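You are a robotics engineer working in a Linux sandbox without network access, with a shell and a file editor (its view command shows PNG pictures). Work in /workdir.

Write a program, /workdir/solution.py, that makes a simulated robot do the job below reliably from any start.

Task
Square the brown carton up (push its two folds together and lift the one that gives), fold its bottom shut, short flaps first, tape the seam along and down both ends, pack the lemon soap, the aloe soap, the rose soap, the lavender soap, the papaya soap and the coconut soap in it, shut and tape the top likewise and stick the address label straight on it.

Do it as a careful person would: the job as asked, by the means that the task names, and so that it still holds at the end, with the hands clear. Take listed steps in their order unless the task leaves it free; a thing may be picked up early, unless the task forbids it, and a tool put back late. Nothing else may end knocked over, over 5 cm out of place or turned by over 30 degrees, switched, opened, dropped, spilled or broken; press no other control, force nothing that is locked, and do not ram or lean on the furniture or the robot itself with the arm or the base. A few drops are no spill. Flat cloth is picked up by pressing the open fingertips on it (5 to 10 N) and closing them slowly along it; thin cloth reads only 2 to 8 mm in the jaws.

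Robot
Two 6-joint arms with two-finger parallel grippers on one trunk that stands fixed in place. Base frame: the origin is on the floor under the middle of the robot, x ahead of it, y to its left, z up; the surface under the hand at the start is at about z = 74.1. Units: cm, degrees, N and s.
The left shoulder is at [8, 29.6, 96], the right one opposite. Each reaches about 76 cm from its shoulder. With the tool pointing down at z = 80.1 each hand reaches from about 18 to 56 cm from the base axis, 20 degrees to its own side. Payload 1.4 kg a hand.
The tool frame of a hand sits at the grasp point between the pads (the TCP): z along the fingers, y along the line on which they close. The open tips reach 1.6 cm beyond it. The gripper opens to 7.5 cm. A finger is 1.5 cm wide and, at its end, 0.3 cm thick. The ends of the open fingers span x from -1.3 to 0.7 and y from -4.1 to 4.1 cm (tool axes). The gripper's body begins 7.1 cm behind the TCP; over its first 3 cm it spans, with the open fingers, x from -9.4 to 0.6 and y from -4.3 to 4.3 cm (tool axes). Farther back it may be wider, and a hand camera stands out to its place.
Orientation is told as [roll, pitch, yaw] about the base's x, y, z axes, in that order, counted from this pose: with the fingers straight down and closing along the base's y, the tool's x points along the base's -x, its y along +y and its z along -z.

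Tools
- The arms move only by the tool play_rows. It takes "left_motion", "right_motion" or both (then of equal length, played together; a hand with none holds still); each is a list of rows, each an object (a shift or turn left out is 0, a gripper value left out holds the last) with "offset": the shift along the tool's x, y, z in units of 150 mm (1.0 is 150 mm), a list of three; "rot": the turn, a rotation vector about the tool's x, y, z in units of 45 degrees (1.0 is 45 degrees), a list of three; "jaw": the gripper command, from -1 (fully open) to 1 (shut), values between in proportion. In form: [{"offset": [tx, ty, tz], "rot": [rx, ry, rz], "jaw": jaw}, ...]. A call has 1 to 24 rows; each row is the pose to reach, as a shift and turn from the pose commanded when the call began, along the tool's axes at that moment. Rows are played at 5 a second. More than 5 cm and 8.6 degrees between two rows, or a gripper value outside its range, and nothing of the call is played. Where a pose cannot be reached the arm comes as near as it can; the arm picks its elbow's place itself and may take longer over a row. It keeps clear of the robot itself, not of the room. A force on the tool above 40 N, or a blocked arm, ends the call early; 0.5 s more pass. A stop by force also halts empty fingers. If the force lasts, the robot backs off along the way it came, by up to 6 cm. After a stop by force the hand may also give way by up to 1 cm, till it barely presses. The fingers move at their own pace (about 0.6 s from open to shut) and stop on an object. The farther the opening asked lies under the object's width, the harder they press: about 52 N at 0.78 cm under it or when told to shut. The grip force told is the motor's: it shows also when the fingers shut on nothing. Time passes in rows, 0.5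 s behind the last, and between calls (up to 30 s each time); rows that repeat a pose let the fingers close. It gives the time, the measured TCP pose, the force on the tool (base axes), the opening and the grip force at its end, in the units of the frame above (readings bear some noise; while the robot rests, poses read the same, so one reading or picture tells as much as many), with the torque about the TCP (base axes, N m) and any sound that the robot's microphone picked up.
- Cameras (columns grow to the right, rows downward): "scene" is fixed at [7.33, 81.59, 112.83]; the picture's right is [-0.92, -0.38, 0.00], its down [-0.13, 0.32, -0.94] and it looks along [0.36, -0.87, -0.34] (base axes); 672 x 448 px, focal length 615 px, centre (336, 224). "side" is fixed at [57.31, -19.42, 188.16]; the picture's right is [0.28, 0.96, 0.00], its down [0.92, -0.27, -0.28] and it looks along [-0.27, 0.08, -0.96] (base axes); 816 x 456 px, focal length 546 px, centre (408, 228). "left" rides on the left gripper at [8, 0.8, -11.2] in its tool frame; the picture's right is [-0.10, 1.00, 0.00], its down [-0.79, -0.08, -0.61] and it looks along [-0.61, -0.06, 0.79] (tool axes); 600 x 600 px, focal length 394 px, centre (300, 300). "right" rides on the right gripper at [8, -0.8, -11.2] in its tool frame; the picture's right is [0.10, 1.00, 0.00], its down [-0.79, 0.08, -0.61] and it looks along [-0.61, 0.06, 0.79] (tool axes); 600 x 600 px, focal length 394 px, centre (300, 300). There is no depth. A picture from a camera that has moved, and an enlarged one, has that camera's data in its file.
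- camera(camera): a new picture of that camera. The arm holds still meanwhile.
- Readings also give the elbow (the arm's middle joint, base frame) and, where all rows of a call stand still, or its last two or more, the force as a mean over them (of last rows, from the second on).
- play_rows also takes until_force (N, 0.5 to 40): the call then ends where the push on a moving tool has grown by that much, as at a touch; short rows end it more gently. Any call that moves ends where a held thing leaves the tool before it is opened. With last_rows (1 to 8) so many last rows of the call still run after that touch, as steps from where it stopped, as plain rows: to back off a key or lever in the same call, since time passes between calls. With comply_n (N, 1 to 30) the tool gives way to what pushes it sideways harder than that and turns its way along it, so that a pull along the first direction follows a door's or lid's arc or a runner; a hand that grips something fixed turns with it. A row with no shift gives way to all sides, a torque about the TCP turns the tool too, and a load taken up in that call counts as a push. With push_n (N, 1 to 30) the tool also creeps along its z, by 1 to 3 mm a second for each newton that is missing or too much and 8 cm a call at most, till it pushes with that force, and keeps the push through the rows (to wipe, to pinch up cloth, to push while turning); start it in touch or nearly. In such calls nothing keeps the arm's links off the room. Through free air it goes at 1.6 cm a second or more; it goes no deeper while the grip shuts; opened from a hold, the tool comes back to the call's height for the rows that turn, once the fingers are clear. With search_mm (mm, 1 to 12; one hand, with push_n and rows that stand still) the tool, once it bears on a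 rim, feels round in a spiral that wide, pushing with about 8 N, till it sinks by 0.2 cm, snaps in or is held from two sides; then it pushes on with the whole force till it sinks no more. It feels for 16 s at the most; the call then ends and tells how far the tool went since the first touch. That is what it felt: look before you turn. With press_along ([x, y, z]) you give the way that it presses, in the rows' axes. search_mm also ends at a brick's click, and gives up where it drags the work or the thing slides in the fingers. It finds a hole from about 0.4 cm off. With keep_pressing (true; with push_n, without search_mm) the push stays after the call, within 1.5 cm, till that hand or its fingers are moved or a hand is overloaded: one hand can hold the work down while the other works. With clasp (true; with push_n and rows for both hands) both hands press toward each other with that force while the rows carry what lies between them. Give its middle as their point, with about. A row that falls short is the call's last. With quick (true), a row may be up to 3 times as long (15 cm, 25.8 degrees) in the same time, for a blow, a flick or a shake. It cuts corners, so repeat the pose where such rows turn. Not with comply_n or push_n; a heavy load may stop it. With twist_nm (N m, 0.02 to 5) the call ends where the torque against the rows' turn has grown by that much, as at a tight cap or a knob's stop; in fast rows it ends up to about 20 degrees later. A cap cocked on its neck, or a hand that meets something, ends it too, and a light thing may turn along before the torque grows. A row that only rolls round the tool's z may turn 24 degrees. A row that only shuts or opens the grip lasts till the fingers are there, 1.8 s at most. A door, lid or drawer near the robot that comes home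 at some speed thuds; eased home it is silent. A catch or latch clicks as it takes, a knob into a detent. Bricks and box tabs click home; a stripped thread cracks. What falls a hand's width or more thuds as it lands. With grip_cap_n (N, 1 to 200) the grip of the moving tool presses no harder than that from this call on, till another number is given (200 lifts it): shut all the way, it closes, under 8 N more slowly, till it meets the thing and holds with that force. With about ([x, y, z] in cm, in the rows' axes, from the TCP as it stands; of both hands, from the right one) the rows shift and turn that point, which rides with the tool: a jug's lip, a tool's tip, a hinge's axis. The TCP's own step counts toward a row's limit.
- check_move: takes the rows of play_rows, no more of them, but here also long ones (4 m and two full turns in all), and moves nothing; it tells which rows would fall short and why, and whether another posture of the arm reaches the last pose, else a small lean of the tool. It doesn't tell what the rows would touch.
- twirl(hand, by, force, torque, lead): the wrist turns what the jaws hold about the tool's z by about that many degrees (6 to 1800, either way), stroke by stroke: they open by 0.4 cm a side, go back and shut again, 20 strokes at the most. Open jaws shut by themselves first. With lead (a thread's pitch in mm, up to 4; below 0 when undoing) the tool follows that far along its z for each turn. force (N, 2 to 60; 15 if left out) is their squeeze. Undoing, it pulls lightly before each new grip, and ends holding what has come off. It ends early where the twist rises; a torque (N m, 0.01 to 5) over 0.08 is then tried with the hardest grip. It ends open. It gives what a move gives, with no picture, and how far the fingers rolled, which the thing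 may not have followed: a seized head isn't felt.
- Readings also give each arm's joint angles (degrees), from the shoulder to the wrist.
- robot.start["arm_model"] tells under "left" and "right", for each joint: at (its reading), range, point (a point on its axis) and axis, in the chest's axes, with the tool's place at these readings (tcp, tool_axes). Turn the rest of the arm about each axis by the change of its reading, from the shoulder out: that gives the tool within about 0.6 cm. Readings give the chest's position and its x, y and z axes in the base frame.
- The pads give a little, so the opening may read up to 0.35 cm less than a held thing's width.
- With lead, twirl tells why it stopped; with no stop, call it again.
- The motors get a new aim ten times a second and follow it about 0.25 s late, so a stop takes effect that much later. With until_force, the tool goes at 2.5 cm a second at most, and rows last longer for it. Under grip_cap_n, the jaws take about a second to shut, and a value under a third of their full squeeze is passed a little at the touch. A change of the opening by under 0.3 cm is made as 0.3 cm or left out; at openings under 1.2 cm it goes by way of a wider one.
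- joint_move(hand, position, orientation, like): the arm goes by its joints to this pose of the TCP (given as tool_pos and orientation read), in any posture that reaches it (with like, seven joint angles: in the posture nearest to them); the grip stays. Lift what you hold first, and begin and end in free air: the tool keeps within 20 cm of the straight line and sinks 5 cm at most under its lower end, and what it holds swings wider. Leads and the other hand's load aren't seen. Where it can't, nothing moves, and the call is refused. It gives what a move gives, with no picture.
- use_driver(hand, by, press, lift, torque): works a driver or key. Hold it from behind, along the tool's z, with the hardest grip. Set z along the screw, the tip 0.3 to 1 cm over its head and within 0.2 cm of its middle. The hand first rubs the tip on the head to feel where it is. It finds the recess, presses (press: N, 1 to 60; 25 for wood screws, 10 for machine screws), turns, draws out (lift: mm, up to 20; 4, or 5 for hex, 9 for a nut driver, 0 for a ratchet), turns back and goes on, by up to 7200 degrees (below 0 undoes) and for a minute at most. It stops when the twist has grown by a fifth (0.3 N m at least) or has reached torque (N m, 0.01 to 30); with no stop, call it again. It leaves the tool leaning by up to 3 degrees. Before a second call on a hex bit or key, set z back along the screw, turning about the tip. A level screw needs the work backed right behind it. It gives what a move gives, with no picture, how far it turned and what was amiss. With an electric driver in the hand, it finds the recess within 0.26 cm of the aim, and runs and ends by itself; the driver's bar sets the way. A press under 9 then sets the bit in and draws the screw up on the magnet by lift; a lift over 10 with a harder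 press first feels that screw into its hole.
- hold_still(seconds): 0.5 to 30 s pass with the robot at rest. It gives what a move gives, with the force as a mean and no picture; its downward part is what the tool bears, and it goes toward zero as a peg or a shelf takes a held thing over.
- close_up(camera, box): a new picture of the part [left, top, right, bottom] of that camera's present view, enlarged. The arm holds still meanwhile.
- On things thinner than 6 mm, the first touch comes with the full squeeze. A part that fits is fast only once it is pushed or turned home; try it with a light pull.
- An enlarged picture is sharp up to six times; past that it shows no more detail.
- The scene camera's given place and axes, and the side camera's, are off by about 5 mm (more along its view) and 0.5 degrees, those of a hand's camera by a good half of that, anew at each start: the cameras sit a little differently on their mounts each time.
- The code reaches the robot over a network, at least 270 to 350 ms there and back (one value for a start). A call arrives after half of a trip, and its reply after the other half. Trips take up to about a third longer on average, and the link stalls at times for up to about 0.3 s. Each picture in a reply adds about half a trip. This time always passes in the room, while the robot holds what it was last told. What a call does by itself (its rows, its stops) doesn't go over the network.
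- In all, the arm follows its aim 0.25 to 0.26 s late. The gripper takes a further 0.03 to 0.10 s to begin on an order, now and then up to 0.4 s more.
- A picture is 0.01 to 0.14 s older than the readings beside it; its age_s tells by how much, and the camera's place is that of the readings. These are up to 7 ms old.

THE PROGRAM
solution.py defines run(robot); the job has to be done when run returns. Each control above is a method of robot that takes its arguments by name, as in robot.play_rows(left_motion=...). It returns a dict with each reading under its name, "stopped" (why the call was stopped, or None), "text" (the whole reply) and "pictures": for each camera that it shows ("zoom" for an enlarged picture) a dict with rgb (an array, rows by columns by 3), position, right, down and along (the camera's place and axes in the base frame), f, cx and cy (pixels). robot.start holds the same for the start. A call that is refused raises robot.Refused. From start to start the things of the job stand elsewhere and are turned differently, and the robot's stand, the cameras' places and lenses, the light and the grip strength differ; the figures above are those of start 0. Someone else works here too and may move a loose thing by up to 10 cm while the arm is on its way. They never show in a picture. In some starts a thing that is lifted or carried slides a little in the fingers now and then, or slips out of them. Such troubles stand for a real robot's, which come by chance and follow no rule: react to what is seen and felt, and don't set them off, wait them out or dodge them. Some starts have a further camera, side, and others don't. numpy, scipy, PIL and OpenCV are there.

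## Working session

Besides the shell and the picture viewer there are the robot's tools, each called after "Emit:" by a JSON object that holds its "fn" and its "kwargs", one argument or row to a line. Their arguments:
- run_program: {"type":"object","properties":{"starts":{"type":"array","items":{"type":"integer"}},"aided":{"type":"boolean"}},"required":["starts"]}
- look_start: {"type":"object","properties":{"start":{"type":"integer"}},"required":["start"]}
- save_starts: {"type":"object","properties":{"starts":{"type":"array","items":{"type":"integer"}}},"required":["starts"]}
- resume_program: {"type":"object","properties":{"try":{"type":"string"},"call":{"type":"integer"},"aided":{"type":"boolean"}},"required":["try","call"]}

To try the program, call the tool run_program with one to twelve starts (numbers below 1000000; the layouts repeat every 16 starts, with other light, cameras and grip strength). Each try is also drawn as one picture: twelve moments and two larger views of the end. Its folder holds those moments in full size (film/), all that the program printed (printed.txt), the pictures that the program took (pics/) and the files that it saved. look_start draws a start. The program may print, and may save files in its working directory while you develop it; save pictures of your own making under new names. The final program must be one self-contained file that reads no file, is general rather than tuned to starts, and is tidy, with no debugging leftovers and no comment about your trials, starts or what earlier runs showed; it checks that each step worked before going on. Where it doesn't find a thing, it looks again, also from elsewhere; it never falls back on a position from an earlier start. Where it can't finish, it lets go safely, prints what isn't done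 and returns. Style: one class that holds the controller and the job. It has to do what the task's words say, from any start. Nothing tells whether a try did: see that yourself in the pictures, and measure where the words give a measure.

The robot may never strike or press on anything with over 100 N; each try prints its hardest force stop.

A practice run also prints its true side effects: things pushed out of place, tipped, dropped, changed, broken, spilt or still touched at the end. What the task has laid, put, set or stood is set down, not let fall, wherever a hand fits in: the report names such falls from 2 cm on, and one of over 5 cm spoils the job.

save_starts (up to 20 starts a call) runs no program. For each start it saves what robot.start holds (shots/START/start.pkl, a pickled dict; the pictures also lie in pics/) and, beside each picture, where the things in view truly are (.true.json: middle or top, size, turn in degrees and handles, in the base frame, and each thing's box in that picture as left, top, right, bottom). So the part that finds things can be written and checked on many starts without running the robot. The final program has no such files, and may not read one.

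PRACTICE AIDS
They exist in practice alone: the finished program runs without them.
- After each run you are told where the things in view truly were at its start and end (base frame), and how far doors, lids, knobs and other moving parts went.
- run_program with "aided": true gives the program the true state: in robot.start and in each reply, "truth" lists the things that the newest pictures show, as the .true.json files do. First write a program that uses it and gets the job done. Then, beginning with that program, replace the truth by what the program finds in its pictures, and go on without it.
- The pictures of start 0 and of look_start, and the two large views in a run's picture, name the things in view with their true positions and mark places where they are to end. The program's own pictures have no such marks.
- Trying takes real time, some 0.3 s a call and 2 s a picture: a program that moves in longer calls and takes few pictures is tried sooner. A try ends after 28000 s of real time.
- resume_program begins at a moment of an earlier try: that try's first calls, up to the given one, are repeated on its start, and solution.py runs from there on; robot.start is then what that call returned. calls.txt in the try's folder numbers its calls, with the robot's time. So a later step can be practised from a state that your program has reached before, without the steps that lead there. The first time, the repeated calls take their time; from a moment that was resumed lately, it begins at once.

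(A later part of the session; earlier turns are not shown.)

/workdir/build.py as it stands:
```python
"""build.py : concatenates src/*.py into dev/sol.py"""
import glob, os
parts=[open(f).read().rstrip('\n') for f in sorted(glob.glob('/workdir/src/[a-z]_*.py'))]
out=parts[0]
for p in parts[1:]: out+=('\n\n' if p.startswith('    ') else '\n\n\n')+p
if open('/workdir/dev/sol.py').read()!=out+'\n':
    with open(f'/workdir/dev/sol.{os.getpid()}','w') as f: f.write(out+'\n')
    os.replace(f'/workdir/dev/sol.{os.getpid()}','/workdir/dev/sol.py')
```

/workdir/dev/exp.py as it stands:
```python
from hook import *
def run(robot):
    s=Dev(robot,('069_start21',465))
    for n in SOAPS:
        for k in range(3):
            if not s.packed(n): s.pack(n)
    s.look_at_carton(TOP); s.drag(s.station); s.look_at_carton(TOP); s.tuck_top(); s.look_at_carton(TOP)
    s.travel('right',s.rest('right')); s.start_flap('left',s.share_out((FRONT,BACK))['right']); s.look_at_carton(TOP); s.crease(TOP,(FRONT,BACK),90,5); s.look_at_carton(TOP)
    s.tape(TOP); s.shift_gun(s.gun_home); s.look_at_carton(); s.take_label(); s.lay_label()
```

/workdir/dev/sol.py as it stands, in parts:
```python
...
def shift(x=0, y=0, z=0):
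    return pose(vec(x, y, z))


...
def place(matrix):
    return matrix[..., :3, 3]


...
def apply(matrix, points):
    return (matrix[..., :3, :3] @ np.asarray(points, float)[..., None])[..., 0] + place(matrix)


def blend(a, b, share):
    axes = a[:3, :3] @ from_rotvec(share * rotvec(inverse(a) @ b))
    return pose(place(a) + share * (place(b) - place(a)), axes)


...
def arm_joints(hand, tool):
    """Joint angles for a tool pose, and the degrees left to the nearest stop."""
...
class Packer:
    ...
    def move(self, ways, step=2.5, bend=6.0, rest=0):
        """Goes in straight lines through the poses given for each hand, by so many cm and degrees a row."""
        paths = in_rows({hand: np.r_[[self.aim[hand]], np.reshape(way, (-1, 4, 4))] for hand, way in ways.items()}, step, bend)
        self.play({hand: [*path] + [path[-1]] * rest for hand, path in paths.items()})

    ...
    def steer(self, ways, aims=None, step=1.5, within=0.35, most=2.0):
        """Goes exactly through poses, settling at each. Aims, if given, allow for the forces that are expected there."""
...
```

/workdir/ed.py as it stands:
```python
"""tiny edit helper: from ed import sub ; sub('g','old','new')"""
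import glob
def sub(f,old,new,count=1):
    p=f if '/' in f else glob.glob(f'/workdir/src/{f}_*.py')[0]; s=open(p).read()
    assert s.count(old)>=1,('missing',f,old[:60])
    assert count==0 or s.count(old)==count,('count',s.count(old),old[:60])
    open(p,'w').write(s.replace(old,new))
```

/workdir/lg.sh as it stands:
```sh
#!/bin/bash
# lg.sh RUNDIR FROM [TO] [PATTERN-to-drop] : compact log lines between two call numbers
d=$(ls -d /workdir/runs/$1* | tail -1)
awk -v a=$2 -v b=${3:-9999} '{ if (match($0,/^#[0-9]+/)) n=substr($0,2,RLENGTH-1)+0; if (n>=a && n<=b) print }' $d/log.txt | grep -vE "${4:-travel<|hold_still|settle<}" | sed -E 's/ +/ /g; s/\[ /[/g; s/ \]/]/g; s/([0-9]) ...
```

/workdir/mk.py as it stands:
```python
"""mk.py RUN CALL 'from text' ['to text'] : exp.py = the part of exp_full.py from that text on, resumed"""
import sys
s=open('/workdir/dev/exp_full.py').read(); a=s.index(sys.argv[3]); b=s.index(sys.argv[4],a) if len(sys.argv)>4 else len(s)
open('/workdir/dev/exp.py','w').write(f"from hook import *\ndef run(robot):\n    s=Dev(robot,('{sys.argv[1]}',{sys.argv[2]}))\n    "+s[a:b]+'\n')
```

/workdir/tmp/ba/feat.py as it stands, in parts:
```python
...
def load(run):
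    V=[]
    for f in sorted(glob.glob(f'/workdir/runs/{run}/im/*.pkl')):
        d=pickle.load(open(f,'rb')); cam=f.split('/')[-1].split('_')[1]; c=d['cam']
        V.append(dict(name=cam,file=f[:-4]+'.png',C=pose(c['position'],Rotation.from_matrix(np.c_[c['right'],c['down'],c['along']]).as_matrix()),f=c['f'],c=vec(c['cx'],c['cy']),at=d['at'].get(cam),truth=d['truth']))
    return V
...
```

```bash
cd /workdir && CUT=170 ./lg.sh 070 499 999 'travel<' | sed -E 's/ sh89.*//' | tail -16; python3 - <<'E'
import cv2,glob,sys
sys.path.insert(0,'/workdir/dev')
from hook import *
d=pickle.load(open('/workdir/runs/070_start21/st/514.pkl','rb')); T=d['at']['left']; print(arm_joints('left',T)[0],arm_joints('left',d['aim']['left'])[0],[apply(T,(x,y,1.6)) for x in(-1.3,.7) for y in(-3.5,3.5)],d['found']['soap board'],d['table'])
print(d['truth']['papaya soap'],d['gauge'])
f=sorted(glob.glob('/workdir/runs/070*/film/*')); print(f[-3:]); im=cv2.imread('/workdir/runs/070_start21/film.png'); h,w=im.shape[:2]
cv2.imwrite('/workdir/tmp/m.png',cv2.resize(im[int(.6*h):],None,fx=1200/w,fy=1200/w,interpolation=cv2.INTER_AREA))
E
```

```text
#499 t1053 steer<pack |L [37.6 -1.8 84] e[-0.1 -0.1 0.4] F[-2 2 -1] w4.6 
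#500 t1054 steer<pack |L [36 -3.8 82.2] e[0.2 0.2 -0.3] F[2 -2 -2] w4.6 
#501 t1055 settle<steer |L [35.6 -3.9 82.5] e[0.2 0.3 -0.6] F[1 -1 -1] w4.6 
#502 t1057 steer<pack |L [35.9 -4.3 80.9] e[0.4 -0.1 0.9] F[1 0 0] w4.6 
#503 t1058 settle<steer |L [35.6 -4 79.8] e[0.3 -0.1 1] F[0 1 1] w4.6 
#504 t1060 pack |L [35.7 -4 79.9] e[-0.8 0.8 0.1] F[1 -1 2] w4.6 
#505 t1062 grip<pack |L [36.2 -4.6 79.8] e[-0.3 0.3 0] F[0 0 0] w5.5 
#506 t1067 pack |L [36.5 -1 99.3] e[-0.1 -0.1 -0.3] F[2 -2 1] w5.5 
#507 shot left packed: C[37.8 -1.7 80.1] u134 z[0 0.1 57.3]
carry papaya [-2.3 -10.3 -9.4 -0.2 7.8 -7.2 0.8] 4.8
#509 SEEK papaya [60.2 7.9 78.6 90.5 4.4] q0.99 err[0.1 -0.4 0] -1.5
#510 t1076 steer<pack |L [59.3 6.1 82.6] e[0.1 0.2 0.5] F[1 0 0] w6.4 
#511 t1077 settle<steer |L [59.1 6 81.8] e[0.2 0.4 0.2] F[-2 0 1] w6.4 
#512 t1078 steer<pack |L [58.6 6 78.3] e[-1.2 0.7 -0.3] F[0 1 7] w6.4 
#513 t1080 settle<steer |L [58.7 6.1 78.2] e[-2.3 1.2 -1.1] F[1 2 11] w6.4 
#514 t1081 settle<steer |L [58.8 6.1 78.3] e[-2.7 1.4 -1.5] F[0 2 10] w6.4 
[ 18.   73.   37.   60.4  82.1 108.8] [ 19.1  75.8  29.   58.9  84.4 108.8] [array([62.5,  7.1, 76.9]), array([55.5,  7. , 76.1]), array([62.4,  5.2, 77.2]), array([55.5,  5.1, 76.4])] [55.1 18.7 75.8  1.7 22.1 29. ] 74.59190751183459
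{'name': 'papaya soap', 'centre': [60.3, 8.2, 77.4], 'size': [4.6, 7.1, 2.9], 'yaw': -178.0, 'tilt': 0, 'foot_top_z': [76.0, 78.9]} [-0.1  0.1 -0.2]
['/workdir/runs/070_start21/film/09_1067s.png', '/workdir/runs/070_start21/film/10_1081s.png', '/workdir/runs/070_start21/film/11_1081s.png']
```

View /workdir/tmp/m.png

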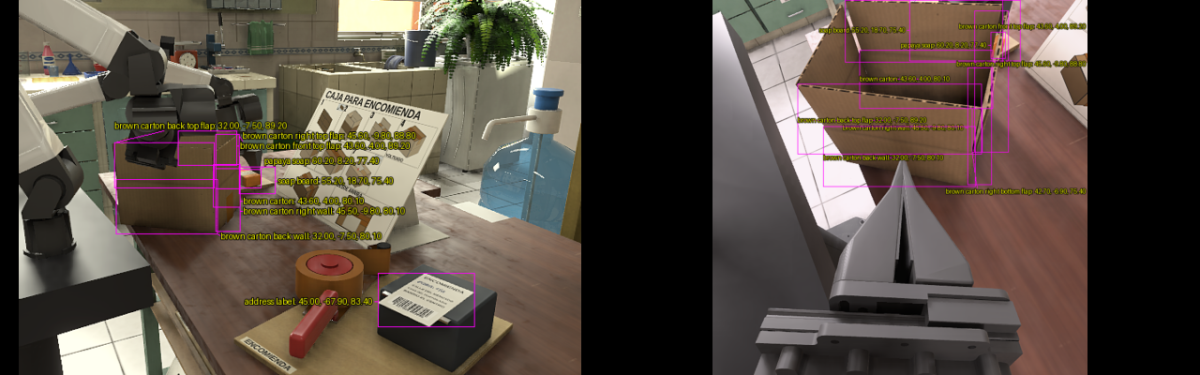

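```bash
cd /workdir && python3 - <<'E'
from ed import sub
sub('k','''        self.steer({"left": [blend(take, lift @ take, 0.45), take]})
''','''        self.steer({"left": shift(z=vec(3, 1.2)) @ take})
        self.move({"left": shift(z=place(take)[2] - place(self.at["left"])[2]) @ self.aim["left"]}, step=0.6)
''')
E
python3 mk.py 070_start21 507 "for n in SOAPS"
```

```text
(no output)
```

Emit:
{"fn": "resume_program", "kwargs": {
  "try": "070_start21",
  "call": 507,
  "aided": true
}}

```text
start 21: the program crashed; ended at 1079 s after 5 calls; force stops 0; side effects: pc soap4 is still touched; picture: runs/071_start21/film.png
truly, at the start (base frame, cm): brown carton middle [44.4, -14.1, 75.0], turned -109.0 degrees; lemon soap middle [59.7, 28.3, 77.4], turned -178.0 degrees; brown carton inside top [40.2, -12.6, 83.2], turned -109.0 degrees; aloe soap middle [50.2, 28.0, 77.4], turned -178.0 degrees; rose soap middle [60.0, 18.2, 77.4], turned -178.0 degrees; lavender soap middle [50.5, 17.9, 77.4], turned -178.0 degrees; papaya soap middle [60.3, 8.2, 77.4], turned -178.0 degrees; coconut soap middle [50.8, 7.9, 77.4], turned -178.0 degrees; address label middle [45.0, -67.9, 83.4], turned -80.0 degrees; brown carton front bottom flap middle [35.8, -11.0, 75.0], turned to 0.0 degrees (shut 90.0, open 0.0); brown carton left bottom flap middle [37.2, -8.3, 75.7], turned to 0.0 degrees (shut 90.0, open 0.0); brown carton back bottom flap middle [30.5, -26.1, 75.9], turned to 0.0 degrees (shut 90.0, open 0.0); brown carton left wall middle [45.4, -11.2, 75.7], turned to 2.0 degrees (shut 90.0, open 0.0); brown carton right bottom flap middle [29.8, -29.1, 75.3], turned to -0.0 degrees (shut 90.0, open 0.0); brown carton back wall middle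 [39.1, -29.2, 75.9], turned to 178.0 degrees (shut 90.0, open 0.0); brown carton right wall middle [38.1, -32.0, 75.3], turned to 2.0 degrees (shut 90.0, open 0.0)
truly, at the end (base frame, cm): brown carton middle [43.6, 4.0, 80.1], turned -46.0 degrees; lemon soap middle [44.5, -4.5, 77.0], turned -138.0 degrees; brown carton inside top [37.7, -1.6, 75.6], turned -46.0 degrees; aloe soap middle [40.1, -8.3, 77.0], turned 45.0 degrees; rose soap middle [39.0, 1.4, 76.9], turned 46.0 degrees; lavender soap middle [34.4, -2.8, 76.9], turned 46.0 degrees; papaya soap middle [60.3, 8.2, 77.5], turned -178.0 degrees; coconut soap middle [48.3, 9.6, 77.4], turned -178.0 degrees; address label middle [45.0, -67.9, 83.4], turned -80.0 degrees; soap board middle [55.2, 18.7, 75.4], turned -178.0 degrees; brown carton front top flap middle [43.6, 4.0, 89.2], turned to 0.7 degrees (shut 90.0, open 0.0); brown carton back top flap middle [32.0, -7.5, 89.2], turned to 0.7 degrees (shut 90.0, open 0.0); brown carton front bottom flap middle [40.7, 1.2, 75.0], turned to 90.3 degrees (shut 90.0, open 0.0); brown carton right wall middle [45.5, -9.8, 80.1], turned to 89.0 degrees (shut 90.0, open 0.0); brown carton right bottom flap middle [42.7, -6.9, 75.4], turned to 90.0 degrees (shut 90.0, open 0.0); brown carton right top flap middle [45.6, -9.8, 88.8], turned to -1.3 degrees (shut 90.0, open 0.0)
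truly, parts that move: brown carton front bottom flap turns from 90 (shut) to 0 (open) degrees: 0 at the start, 0 to 90.4 on the way, 90.3 at the end; brown carton left bottom flap turns from 90 (shut) to 0 (open) degrees: 0 at the start, 0 to 95.5 on the way, 90 at the end; brown carton back bottom flap turns from 90 (shut) to 0 (open) degrees: 0 at the start, 0 to 90.3 on the way, 90.3 at the end; brown carton left wall turns from 90 (shut) to 0 (open) degrees: 2 at the start, 2 to 89 on the way, 89 at the end; brown carton right bottom flap turns from 90 (shut) to 0 (open) degrees: -0 at the start, -0 to 90.1 on the way, 90 at the end; brown carton back wall turns from 90 (shut) to 0 (open) degrees: 178 at the start, 91 to 178 on the way, 91 at the end; brown carton right wall turns from 90 (shut) to 0 (open) degrees: 2 at the start, 2 to 89 on the way, 89 at the end; brown carton back top flap turns from 90 (shut) to 0 (open) degrees: 0.7 at the start, 0.7 to 0.7 on the way, 0.7 at the end
Traceback (most recent call last):
  File "solution.py", line 5, in run
    exp.run(robot)
    ~~~~~~~^^^^^^^
  File "/workdir/dev/exp.py", line 6, in run
    if not s.packed(n): s.pack(n)
                        ~~~~~~^^^
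  File "/workdir/dev/sol.py", line 1632, in pack
    self.steer({"left": shift(z=vec(3, 1.2)) @ take})
    ~~~~~~~~~~^^^^^^^^^^^^^^^^^^^^^^^^^^^^^^^^^^^^^^^
  File "/workdir/dev/sol.py", line 778, in steer
    raise RuntimeError("something holds the hand up")
RuntimeError: something holds the hand up
```

```bash
cd /workdir && wc -l src/*.py && ./lg.sh 071 507 999 'travel<' | tail -40
```

```text
  144 src/a_geometry.py
  128 src/b_arm.py
  120 src/c_things.py
  292 src/d_sight.py
  205 src/e_control.py
  161 src/f_look.py
  188 src/g_square.py
  152 src/h_flaps.py
  114 src/i_tape.py
   43 src/j_turn.py
   88 src/k_soaps.py
   57 src/l_label.py
 1692 total
#509 SEEK papaya [60.1 7.7 78.6 91 4.5] q1.00 err[0 -0.6 0] -1.0
#510 t1076 steer<pack |L [57.1 6.7 80.6] e[-2.7 1.3 -1.4] F[-2 2 8] w6.4 
 !! margin left -0.1 [18.9 75.1 23.5 65.1 83.2 109.8]
#511 t1078 settle<steer |L [57.8 6.4 80.5] e[-3.6 1.8 -2.5] F[-2 1 6] w6.4 
 !! margin left 0.5 [19 74.2 24.7 64.9 83.5 109.8]
#512 t1079 settle<steer |L [58.2 6.2 80.5] e[-3.1 1.5 -2.7] F[-1 1 6] w6.4 
```

```bash
cd /workdir && cat src/a_*.py src/b_*.py src/c_*.py
```

```text
"""Squares a carton up, tapes its bottom, packs six soaps, tapes its top and labels it.

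Units are cm, degrees and N. Poses are 4 x 4 matrices in the base frame. The geometry
functions also take stacks of values, so that many candidate motions are rated at once.
"""
import re
from itertools import combinations
from types import SimpleNamespace

import cv2
import numpy as np
from scipy.optimize import least_squares
from scipy.spatial.transform import Rotation

X, Y, Z = np.eye(3)


# Geometry

def vec(*values):
    return np.stack(np.broadcast_arrays(*values), -1).astype(float)


def norm(vectors):
    return np.linalg.norm(vectors, axis=-1)


def unit(vectors):
    return vectors / np.maximum(norm(vectors), 1e-12)[..., None]


def sind(angle):
    return np.sin(np.radians(angle))


def cosd(angle):
    return np.cos(np.radians(angle))


def atan2d(y, x):
    return np.degrees(np.arctan2(y, x))


def wrap(angle, period=360.0):
    return (angle + period / 2) % period - period / 2


def mix(a, b, share):
    return a + (b - a) * np.clip(share, 0, 1)


def from_rotvec(degrees):
    degrees = np.asarray(degrees, float)
    return Rotation.from_rotvec(np.radians(degrees).reshape(-1, 3)).as_matrix().reshape(degrees.shape + (3,))


def rotvec(matrix):
    turns = Rotation.from_matrix(matrix[..., :3, :3].reshape(-1, 3, 3)).as_rotvec()
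    return np.degrees(turns).reshape(matrix.shape[:-2] + (3,))


def pose(position=(0, 0, 0), axes=np.eye(3)):
    position = np.asarray(position, float)
    matrix = np.zeros(np.broadcast_shapes(position.shape[:-1], axes.shape[:-2]) + (4, 4))
    matrix[..., :3, :3], matrix[..., :3, 3], matrix[..., 3, 3] = axes[..., :3, :3], position, 1
    return matrix


def shift(x=0, y=0, z=0):
    return pose(vec(x, y, z))


def turn(x=0, y=0, z=0):
    """A turn by this rotation vector."""
    return pose(axes=from_rotvec(vec(x, y, z)))


def level(x, y, z, yaw):
    return shift(x, y, z) @ turn(z=yaw)


def place(matrix):
    return matrix[..., :3, 3]


def heading(matrix, axis=0):
    return atan2d(matrix[..., 1, axis], matrix[..., 0, axis])


def inverse(matrix):
    return np.linalg.inv(matrix)


def apply(matrix, points):
    return (matrix[..., :3, :3] @ np.asarray(points, float)[..., None])[..., 0] + place(matrix)


def blend(a, b, share):
    axes = a[:3, :3] @ from_rotvec(share * rotvec(inverse(a) @ b))
    return pose(place(a) + share * (place(b) - place(a)), axes)


def apart(a, b):
    """Distance and angle between two poses."""
    return norm(place(a) - place(b)), norm(rotvec(inverse(a) @ b))


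def in_rows(ways, step, bend):
    """Divides equally long lists of poses alike, into rows of at most so many cm and degrees. Drops the first pose."""
    counts = np.max([np.divide(apart(way[:-1], way[1:]), [[step], [bend]]) for way in ways.values()], (0, 1)).astype(int) + 1
    return {name: np.array([blend(way[leg], way[leg + 1], (row + 1) / count) for leg, count in enumerate(counts) for row in range(count)])
            for name, way in ways.items()}


def block(frame, xs, ys, zs):
    """A cuboid between these bounds of a frame, as its middle's pose and its half sizes."""
    bounds = np.array([xs, ys, zs], float)
    return frame @ pose(bounds.mean(1)), np.ptp(bounds, axis=1) / 2


def block_gaps(points, blocks):
    """Signed distance of each point of some point sets from the nearest block."""
    points = np.swapaxes(points, -1, -2).astype(np.float32)
    gaps = np.full(points.shape[:-2] + points.shape[-1:], 99, np.float32)
    for middle, half in blocks:
        back = inverse(middle).astype(np.float32)
        over = np.abs(back[..., :3, :3] @ points + back[..., :3, 3:]) - half[:, None].astype(np.float32)
        gaps = np.minimum(gaps, np.sqrt((np.maximum(over, 0) ** 2).sum(-2)) + np.minimum(over.max(-2), 0))
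    return gaps


def search(cost, bounds, count=160, rounds=7):
    """Cross-entropy search. The cost takes one column of values for each pair of bounds."""
    random = np.random.default_rng(0)
    low, high = np.array(bounds, float).T
    trials = random.uniform(low, high, (2 * count, len(low)))
    trials[0] = (low + high) / 2
    for _ in range(rounds):
        costs = cost(*trials.T[:, :, None])
        elite = trials[np.argsort(costs)[:count // 10]]
        spread = elite.std(0) + (high - low) / 100
        trials = np.clip(random.normal(elite[random.integers(4, size=count)], 0.7 * spread), low, high)
        trials[:4] = elite[:4]
    return elite[0], costs.min()
# The arms

SIDE = {"left": 1.0, "right": -1.0}
OTHER = {"left": "right", "right": "left"}
DOWNWARD = turn(y=180)
JOINT_RANGE = np.array([[-148, 173], [-88, 118], [2, 175], [-88, 88], [2, 178], [-118, 118]], float)
JOINT_STIFFNESS = vec(80, 80, 80, 10, 10, 10)
UPPER_ARM, FOREARM, FOREARM_BEND, WRIST_LINK = 26.4, 25.22, 13.76, 7.4
KNUCKLE = vec(-4.4, 0, -16.63)
TIP = vec(-0.3, 0, 1.6)
WIDE_OPEN = 7.5
NO_LOAD = np.zeros((0, 4)), 0 * Z, TIP  # balls, weight and centre
FINGER_BALLS = np.array([
    [0.1, 0.2, 1.1, 0.5], [-1, 0.2, 1.1, 0.5], [0, 0.4, -0.5, 0.6], [-2.2, 0.4, -0.5, 0.6],
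    [-0.2, 0.7, -2.1, 0.8], [-3.3, 0.7, -2.1, 0.8], [-0.4, 0.9, -3.8, 1], [-2.8, 0.9, -3.8, 1],
    [-5.1, 0.9, -3.8, 1], [-0.7, 1.2, -5.8, 1.3], [-4.2, 1.2, -5.8, 1.3], [-7.8, 1.2, -5.8, 1.3]])
PALM_BALLS = np.array(
    [[x, y, -8.8, 2.1] for x in (-1.1, -4.4, -7.7) for y in (-2.6, 2.6)]
    + [[-1.1, 0, -8.8, 2], [-7.7, 0, -10, 2.3], [-4.4, 0, -12.5, 3.2], [-4.4, 0, -16.6, 3.4]]
    + [[x, 0, -12.8, 0.9] for x in (1, 2.7, 4.4, 6.1)] + [[8.9, 0, -12.3, 2]])
SURVEY_POSTURES = np.array([
    [25, 15, 85, 65, 45, 100], [60, -30, 100, 70, 85, 90], [25, -5, 120, 65, 110, 100], [45, -35, 125, 40, 105, 20],
    [20, -35, 120, 70, 90, 0], [-15, 15, 120, 70, 40, -10], [-45, -5, 115, 75, 60, -95], [40, 20, 105, 65, 130, -75],
    [70, -35, 110, 70, 130, -90], [65, -15, 85, 70, 120, -95], [10, -5, 105, 75, 135, -95], [-15, 5, 95, 65, 120, -90],
    [-5, -25, 110, 70, 125, -90]], float)


def arm_joints(hand, tool):
    """Joint angles for a tool pose, and the degrees left to the nearest stop."""
    side = SIDE[hand]
    x, y, z = np.moveaxis(apply(tool, KNUCKLE) - vec(6, 30 * side, 96), -1, 0)
    local = turn(z=-atan2d(y, x)) @ tool @ DOWNWARD
    pitch = atan2d(local[..., 0, 2], local[..., 2, 2])
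    roll = -np.degrees(np.arcsin(np.clip(local[..., 1, 2], -1, 1)))
    spin = atan2d(local[..., 1, 0], local[..., 1, 1])
    out, up = np.hypot(x, y) - 2 + WRIST_LINK * sind(pitch), z + WRIST_LINK * cosd(pitch)
    stretch = (out**2 + up**2 - UPPER_ARM**2 - FOREARM**2) / (2 * UPPER_ARM * FOREARM)
    bend = np.degrees(np.arccos(np.clip(stretch, -1, 1)))
    q2 = atan2d(out, up) - atan2d(FOREARM * sind(bend), UPPER_ARM + FOREARM * cosd(bend))
    q3 = bend + FOREARM_BEND
    joints = vec(-side * atan2d(y, x), q2, q3, wrap(pitch + 180 - q2 - q3), 90 + side * roll, side * spin)
    return joints, np.minimum(joint_margin(joints), (0.985 - stretch) * 150)


def outward(hand, point):
    return atan2d(point[1] - 30 * SIDE[hand], point[0] - 6)


def joint_margin(joints):
    return np.minimum(joints - JOINT_RANGE[:, 0], JOINT_RANGE[:, 1] - joints).min(-1)


def arm_chain(hand, joints):
    """The tool pose, and points along the upper arm, the forearm and the wrist."""
    side = SIDE[hand]
    q1, q2, q3, q4, q5, q6 = np.moveaxis(joints, -1, 0)

    def along(angle):
        return vec(sind(angle) * cosd(q1), -side * sind(angle) * sind(q1), cosd(angle))

    shoulder = vec(6, 30 * side, 96) + 2 * along(90)
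    wrist = shoulder + UPPER_ARM * along(q2) + FOREARM * along(q2 + q3 - FOREARM_BEND)
    knuckle = wrist + WRIST_LINK * along(q2 + q3 + q4)
    axes = turn(z=-side * q1) @ turn(y=q2 + q3 + q4 - 180) @ turn(x=side * (q5 - 90)) @ turn(z=side * q6)
    links = [shoulder + length * along(q2) for length in (13, 20, 26)]
    links += [wrist - length * along(q2 + q3) for length in (0, 4, 8, 12, 16, 21)]
    links.append(knuckle + 6 * along(q2 + q3 + q4 - 90))
    return pose(knuckle, axes @ DOWNWARD) @ pose(-KNUCKLE), np.stack(links, -2)


def arm_balls(hand, joints, opening, load):
    """Centres and radii of balls that cover an arm, with their distances from the fingertips."""
    tool, links = arm_chain(hand, joints)
    finger = FINGER_BALLS + vec(0, opening / 2, 0, 0)
    balls = np.r_[finger, finger * vec(1, -1, 1, 1), PALM_BALLS, load]
    centres = balls[:, :3] @ np.swapaxes(tool[..., :3, :3], -1, -2) + place(tool)[..., None, :]
    count = links.shape[-2]
    return (np.concatenate([centres, links], -2), np.r_[balls[:, 3], [3.8] * count],
            np.r_[np.abs(balls[:, 2] - TIP[2]), [20] * count])


def pressing(hand, tool, force, point=TIP):
    """The command under which the soft arm, held at this pose, exerts a force at a point of the tool."""
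    joints = arm_joints(hand, tool)[0]
    here = apply(arm_chain(hand, joints)[0], point)
    nudged = apply(arm_chain(hand, joints[..., None, :] + 0.01 * np.eye(6))[0], point)
    levers = (nudged - here[..., None, :]) / 100 / np.radians(0.01)
    torques = (levers * np.asarray(force, float)[..., None, :]).sum(-1)
    return arm_chain(hand, joints + np.degrees(torques / JOINT_STIFFNESS))[0]


def fingertip(point, lean_x, lean_y, yaw):
    """The tool pose with the fingertips at a point, pointing down and leaning toward +x and +y."""
    return pose(point, turn(lean_y, -lean_x) @ turn(z=yaw) @ DOWNWARD) @ pose(-TIP)


# The errors of a camera are 18 numbers: shift and turn of its mount, then, if it rides on an arm,
# the offsets of the six joints, and shift and turn of the arm's foot.

ERROR_SIZES = np.r_[0.15, 0.15, 0.5, 0.2, 0.2, 0.2, 0.3, 0.3, 0.3, 2.5, 2.5, 2.5, 0.8, 0.5, 0.4, 0.3, 0.8, 0.3]
JOINT_PLAY = vec(0.16, 0.07, 0.07, 0.1, 0.1, 0.1)
JOINT_SAG = vec(0, 0.25, 0.25, 1.1, 1.9, 0) / 30


def nudge(values):
    return pose(values[..., :3], from_rotvec(values[..., 3:6]))


def arm_errors(hand, joints, errors):
    """By how much the joints truly stand off their readings, and how the whole arm is displaced."""
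    heights = apply(arm_chain(hand, joints[..., None, :] + 0.01 * np.eye(7, 6))[0], (-3, 0, -10))[..., 2]
    levers = (heights[..., :6] - heights[..., 6:]) / np.radians(0.01)
    foot = shift(6, 30 * SIDE[hand], 96)
    return errors[..., 6:12] - JOINT_SAG * levers, foot @ nudge(errors[..., 12:]) @ inverse(foot)


def true_tool(hand, tool, errors):
    """Where a tool truly is that the robot reads at this pose."""
    joints = arm_joints(hand, tool)[0]
    offsets, displaced = arm_errors(hand, joints, errors)
    return displaced @ arm_chain(hand, joints + offsets)[0]


def told_tool(hand, tool, errors):
    """What to command, short of the joints' stops, so that a tool truly gets to this pose."""
    offsets, displaced = arm_errors(hand, arm_joints(hand, tool)[0], errors)
    joints = arm_joints(hand, inverse(displaced) @ tool)[0] - offsets
    return arm_chain(hand, np.clip(joints, JOINT_RANGE[:, 0] + [1, 1, 22, 1, 1, 1], JOINT_RANGE[:, 1] - 1))[0]
# The things. The carton's frame lies in its middle: x along the long walls, z toward the top.

LENGTH, WIDTH, HALF_HEIGHT, FLAP, BOARD = 22.0, 16.0, 5.1, 8.0, 0.36
FRONT, LEFT, BACK, RIGHT = range(4)
BOTTOM, TOP = range(2)
ROBOT_BLOCKS = [block(pose(), (-10, 14), (-42, 42), (84.5, 89.5)), block(pose(), (-2.5, 2.5), (-2.5, 2.5), (89, 200))]


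def wall_frame(wall, shear=90):
    """A frame in the middle of a wall's inner face: x along it, y into the carton."""
    x, y, yaw = ((WIDTH / 2 * cosd(shear), -WIDTH / 2 * sind(shear), 0), (LENGTH / 2, 0, 180 - shear))[wall % 2]
    return turn(z=180 * (wall // 2)) @ shift(x, y) @ turn(z=yaw)


def flap_frame(wall, end, angle, shear=90):
    """A frame on a flap's crease: x along it, y toward the flap's inner side, z to its free edge."""
    crease = HALF_HEIGHT - BOARD * (wall % 2)
    return wall_frame(wall, shear) @ turn(y=180 * (end == BOTTOM)) @ shift(z=crease) @ turn(x=-angle)


def half_span(wall):
    return (LENGTH, WIDTH)[wall % 2] / 2


def pinch(along, lean, flip):
    """A tool pose on a flap's free edge, in the flap's frame."""
    return shift(along, -BOARD / 2, FLAP - 2) @ turn(y=180 + lean) @ turn(z=180 * (flip > 0))


def lying(ground, shear):
    """The carton's pose when its front wall lies on a frame's origin, with the top flaps toward that frame's x."""
    return ground @ pose((0, 0, BOARD), np.c_[Y, Z, X]) @ inverse(wall_frame(FRONT, shear))


def carton_blocks(carton, shear, flaps):
    """The walls by their number, and the flaps by end and wall."""
    blocks = {}
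    for wall in range(4):
        half = half_span(wall)
        blocks[wall] = block(carton @ wall_frame(wall, shear), (-half, half), (-BOARD, 0), (-HALF_HEIGHT, HALF_HEIGHT))
        for end in (BOTTOM, TOP):
            frame = carton @ flap_frame(wall, end, flaps[end][wall], shear)
            blocks[end, wall] = block(frame, (BOARD - half, half - BOARD), (-BOARD, 0), (0, FLAP))
    return blocks


# The gun's frame lies in its handle: x toward the roller, z up as it lies on its side.

ROLL, ROLLER, ROLLER_RADIUS, HANDLE_WIDTH, GUN_WEIGHT = vec(12.5, 2.5, 0), vec(23.3, -3.25, 0), 1.25, 2.2, 4.3
GUN_BALLS = np.array([[*ROLL + 3 * vec(cosd(angle), sind(angle), 0), 3] for angle in range(0, 360, 60)]
                     + [[-4.5, 0, 0, 1.8], [5, 0, 0, 1.8], [19, -1.5, 0, 2.5], [22.8, -2.6, -1.5, 1.4], [22.8, -2.6, 1.5, 1.4]])


def gun_grasp(lean):
    return shift(2.2, 0, -0.3) @ turn(y=180 - lean)


TAPING_GRASP = gun_grasp(6) @ turn(z=180)

# The roller's track: its place along the seam and above it, the handle's slope, and its force along and up.

END = LENGTH / 2 + BOARD + ROLLER_RADIUS
ONSET = [(-END - 2, -7, 110, 0, 0), (-END, -7, 110, 2, 0), (-END, -7, 110, 7, 0), (-END, -4, 110, 7, 1)]
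OVER_THE_EDGE = [(-END, -2, 100, 5, 0.5), (-END, -0.8, 92, 3, 0.5), (-END + 0.4, 0.9, 90, 1.5, 0), (-END + 1.25, 1.25, 88, 0.5, -3),
                 (-END + 2.7, 1.25, 80, 0.5, -6), (-END + 5.2, 1.25, 72, 0.5, -6), (-END + 8, 1.25, 65, 0.5, -6)]
ALONG_THE_SEAM = [(0, 1.25, 55, 1, -6), (5, 1.25, 47, 1.5, -6), (END - 2.5, 1.25, 42, 1, -6), (END - 1.2, 1.25, 40, 1, -3)]
PAST_THE_EDGE = [(END + 0.6, 0.3, 40, 0.5, -0.5), (END + 0.5, -1.5, 40, 0, -1)]
DOWN_THE_END = [(END, -1.8, 40, -7, -1), (END, -5.5, 40, -7, -2)]
CUTS = [(END + 0.7, -5.2, 60, -force, 0) for force in (7, 10, 13, 16, 20)]
LIFT_OFF = [(END + 4, -5, 65, 0, 0), (END + 4, 7, 70, 0, 0)]


def gun_shape(gun):
    """The handle, the core of the roll and the roller."""
    return [block(gun, (-6, 6.8), (-1.1, 1.1), (-1.6, 1.6)), block(gun @ pose(ROLL), (-3.8, 3.8), (-3.8, 3.8), (-2.4, 2.4)),
            block(gun @ pose(ROLLER), (-1, 1), (-1, 1), (-2.6, 2.6))]


def gun_blocks(gun):
    return [block(gun, (-6, 7), (-1.1, 1.1), (-3, 1.6)), block(gun, (7, 24.5), (-4.5, 8), (-3, 3))]


# The frames of the other things lie in their upper faces, that of the leaflet at its foot.

SOAPS = ("lemon", "aloe", "rose", "lavender", "papaya", "coconut")
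SOAP_BALLS, SOAP_WEIGHT = np.array([[-1.8, 0, 0, 2.8], [1.8, 0, 0, 2.8]]), 1.0
LABEL_HALF = vec(5.7, 3.8, 0.05)
HANGING_LABEL = np.array([[0, 0, 5, 4], [0, 0, 9, 4.5]])


def label_grip(along, up, pitch, aside):
    """The tool's pose, in the label's frame, as it holds the label's near end, and moved on from there."""
    return shift(along + 1.5 - LABEL_HALF[0], 0, up) @ turn(y=90 + pitch) @ turn(z=90) @ turn(y=-aside) @ pose(-TIP)


def soap_shape(top, width):
    return [(top @ shift(z=-0.31 * width), np.multiply.outer(width, (0.772, 0.5, 0.31)))]


def board_shape(top, length, width):
    return [(top @ shift(z=-0.6), vec(length, width, 1.2) / 2)]


def label_shape(label):
    return [(label @ shift(z=-LABEL_HALF[2]), LABEL_HALF)]


def leaflet_shape(foot):
    return [block(foot @ turn(y=-60), (0, 30.1), (-21, 21), (-0.2, 0))]


def table_shape(edge):
    return [block(edge, (0, 60), (-48, 48), (-2, 0))]


def feeder_blocks(label):
    return [block(label, (-3.5, 8.6), (-5.9, 5.9), (-8.6, 0)), *label_shape(label)]


BULK = {"gun": gun_blocks, "label": feeder_blocks, "table edge": lambda edge: []}
```

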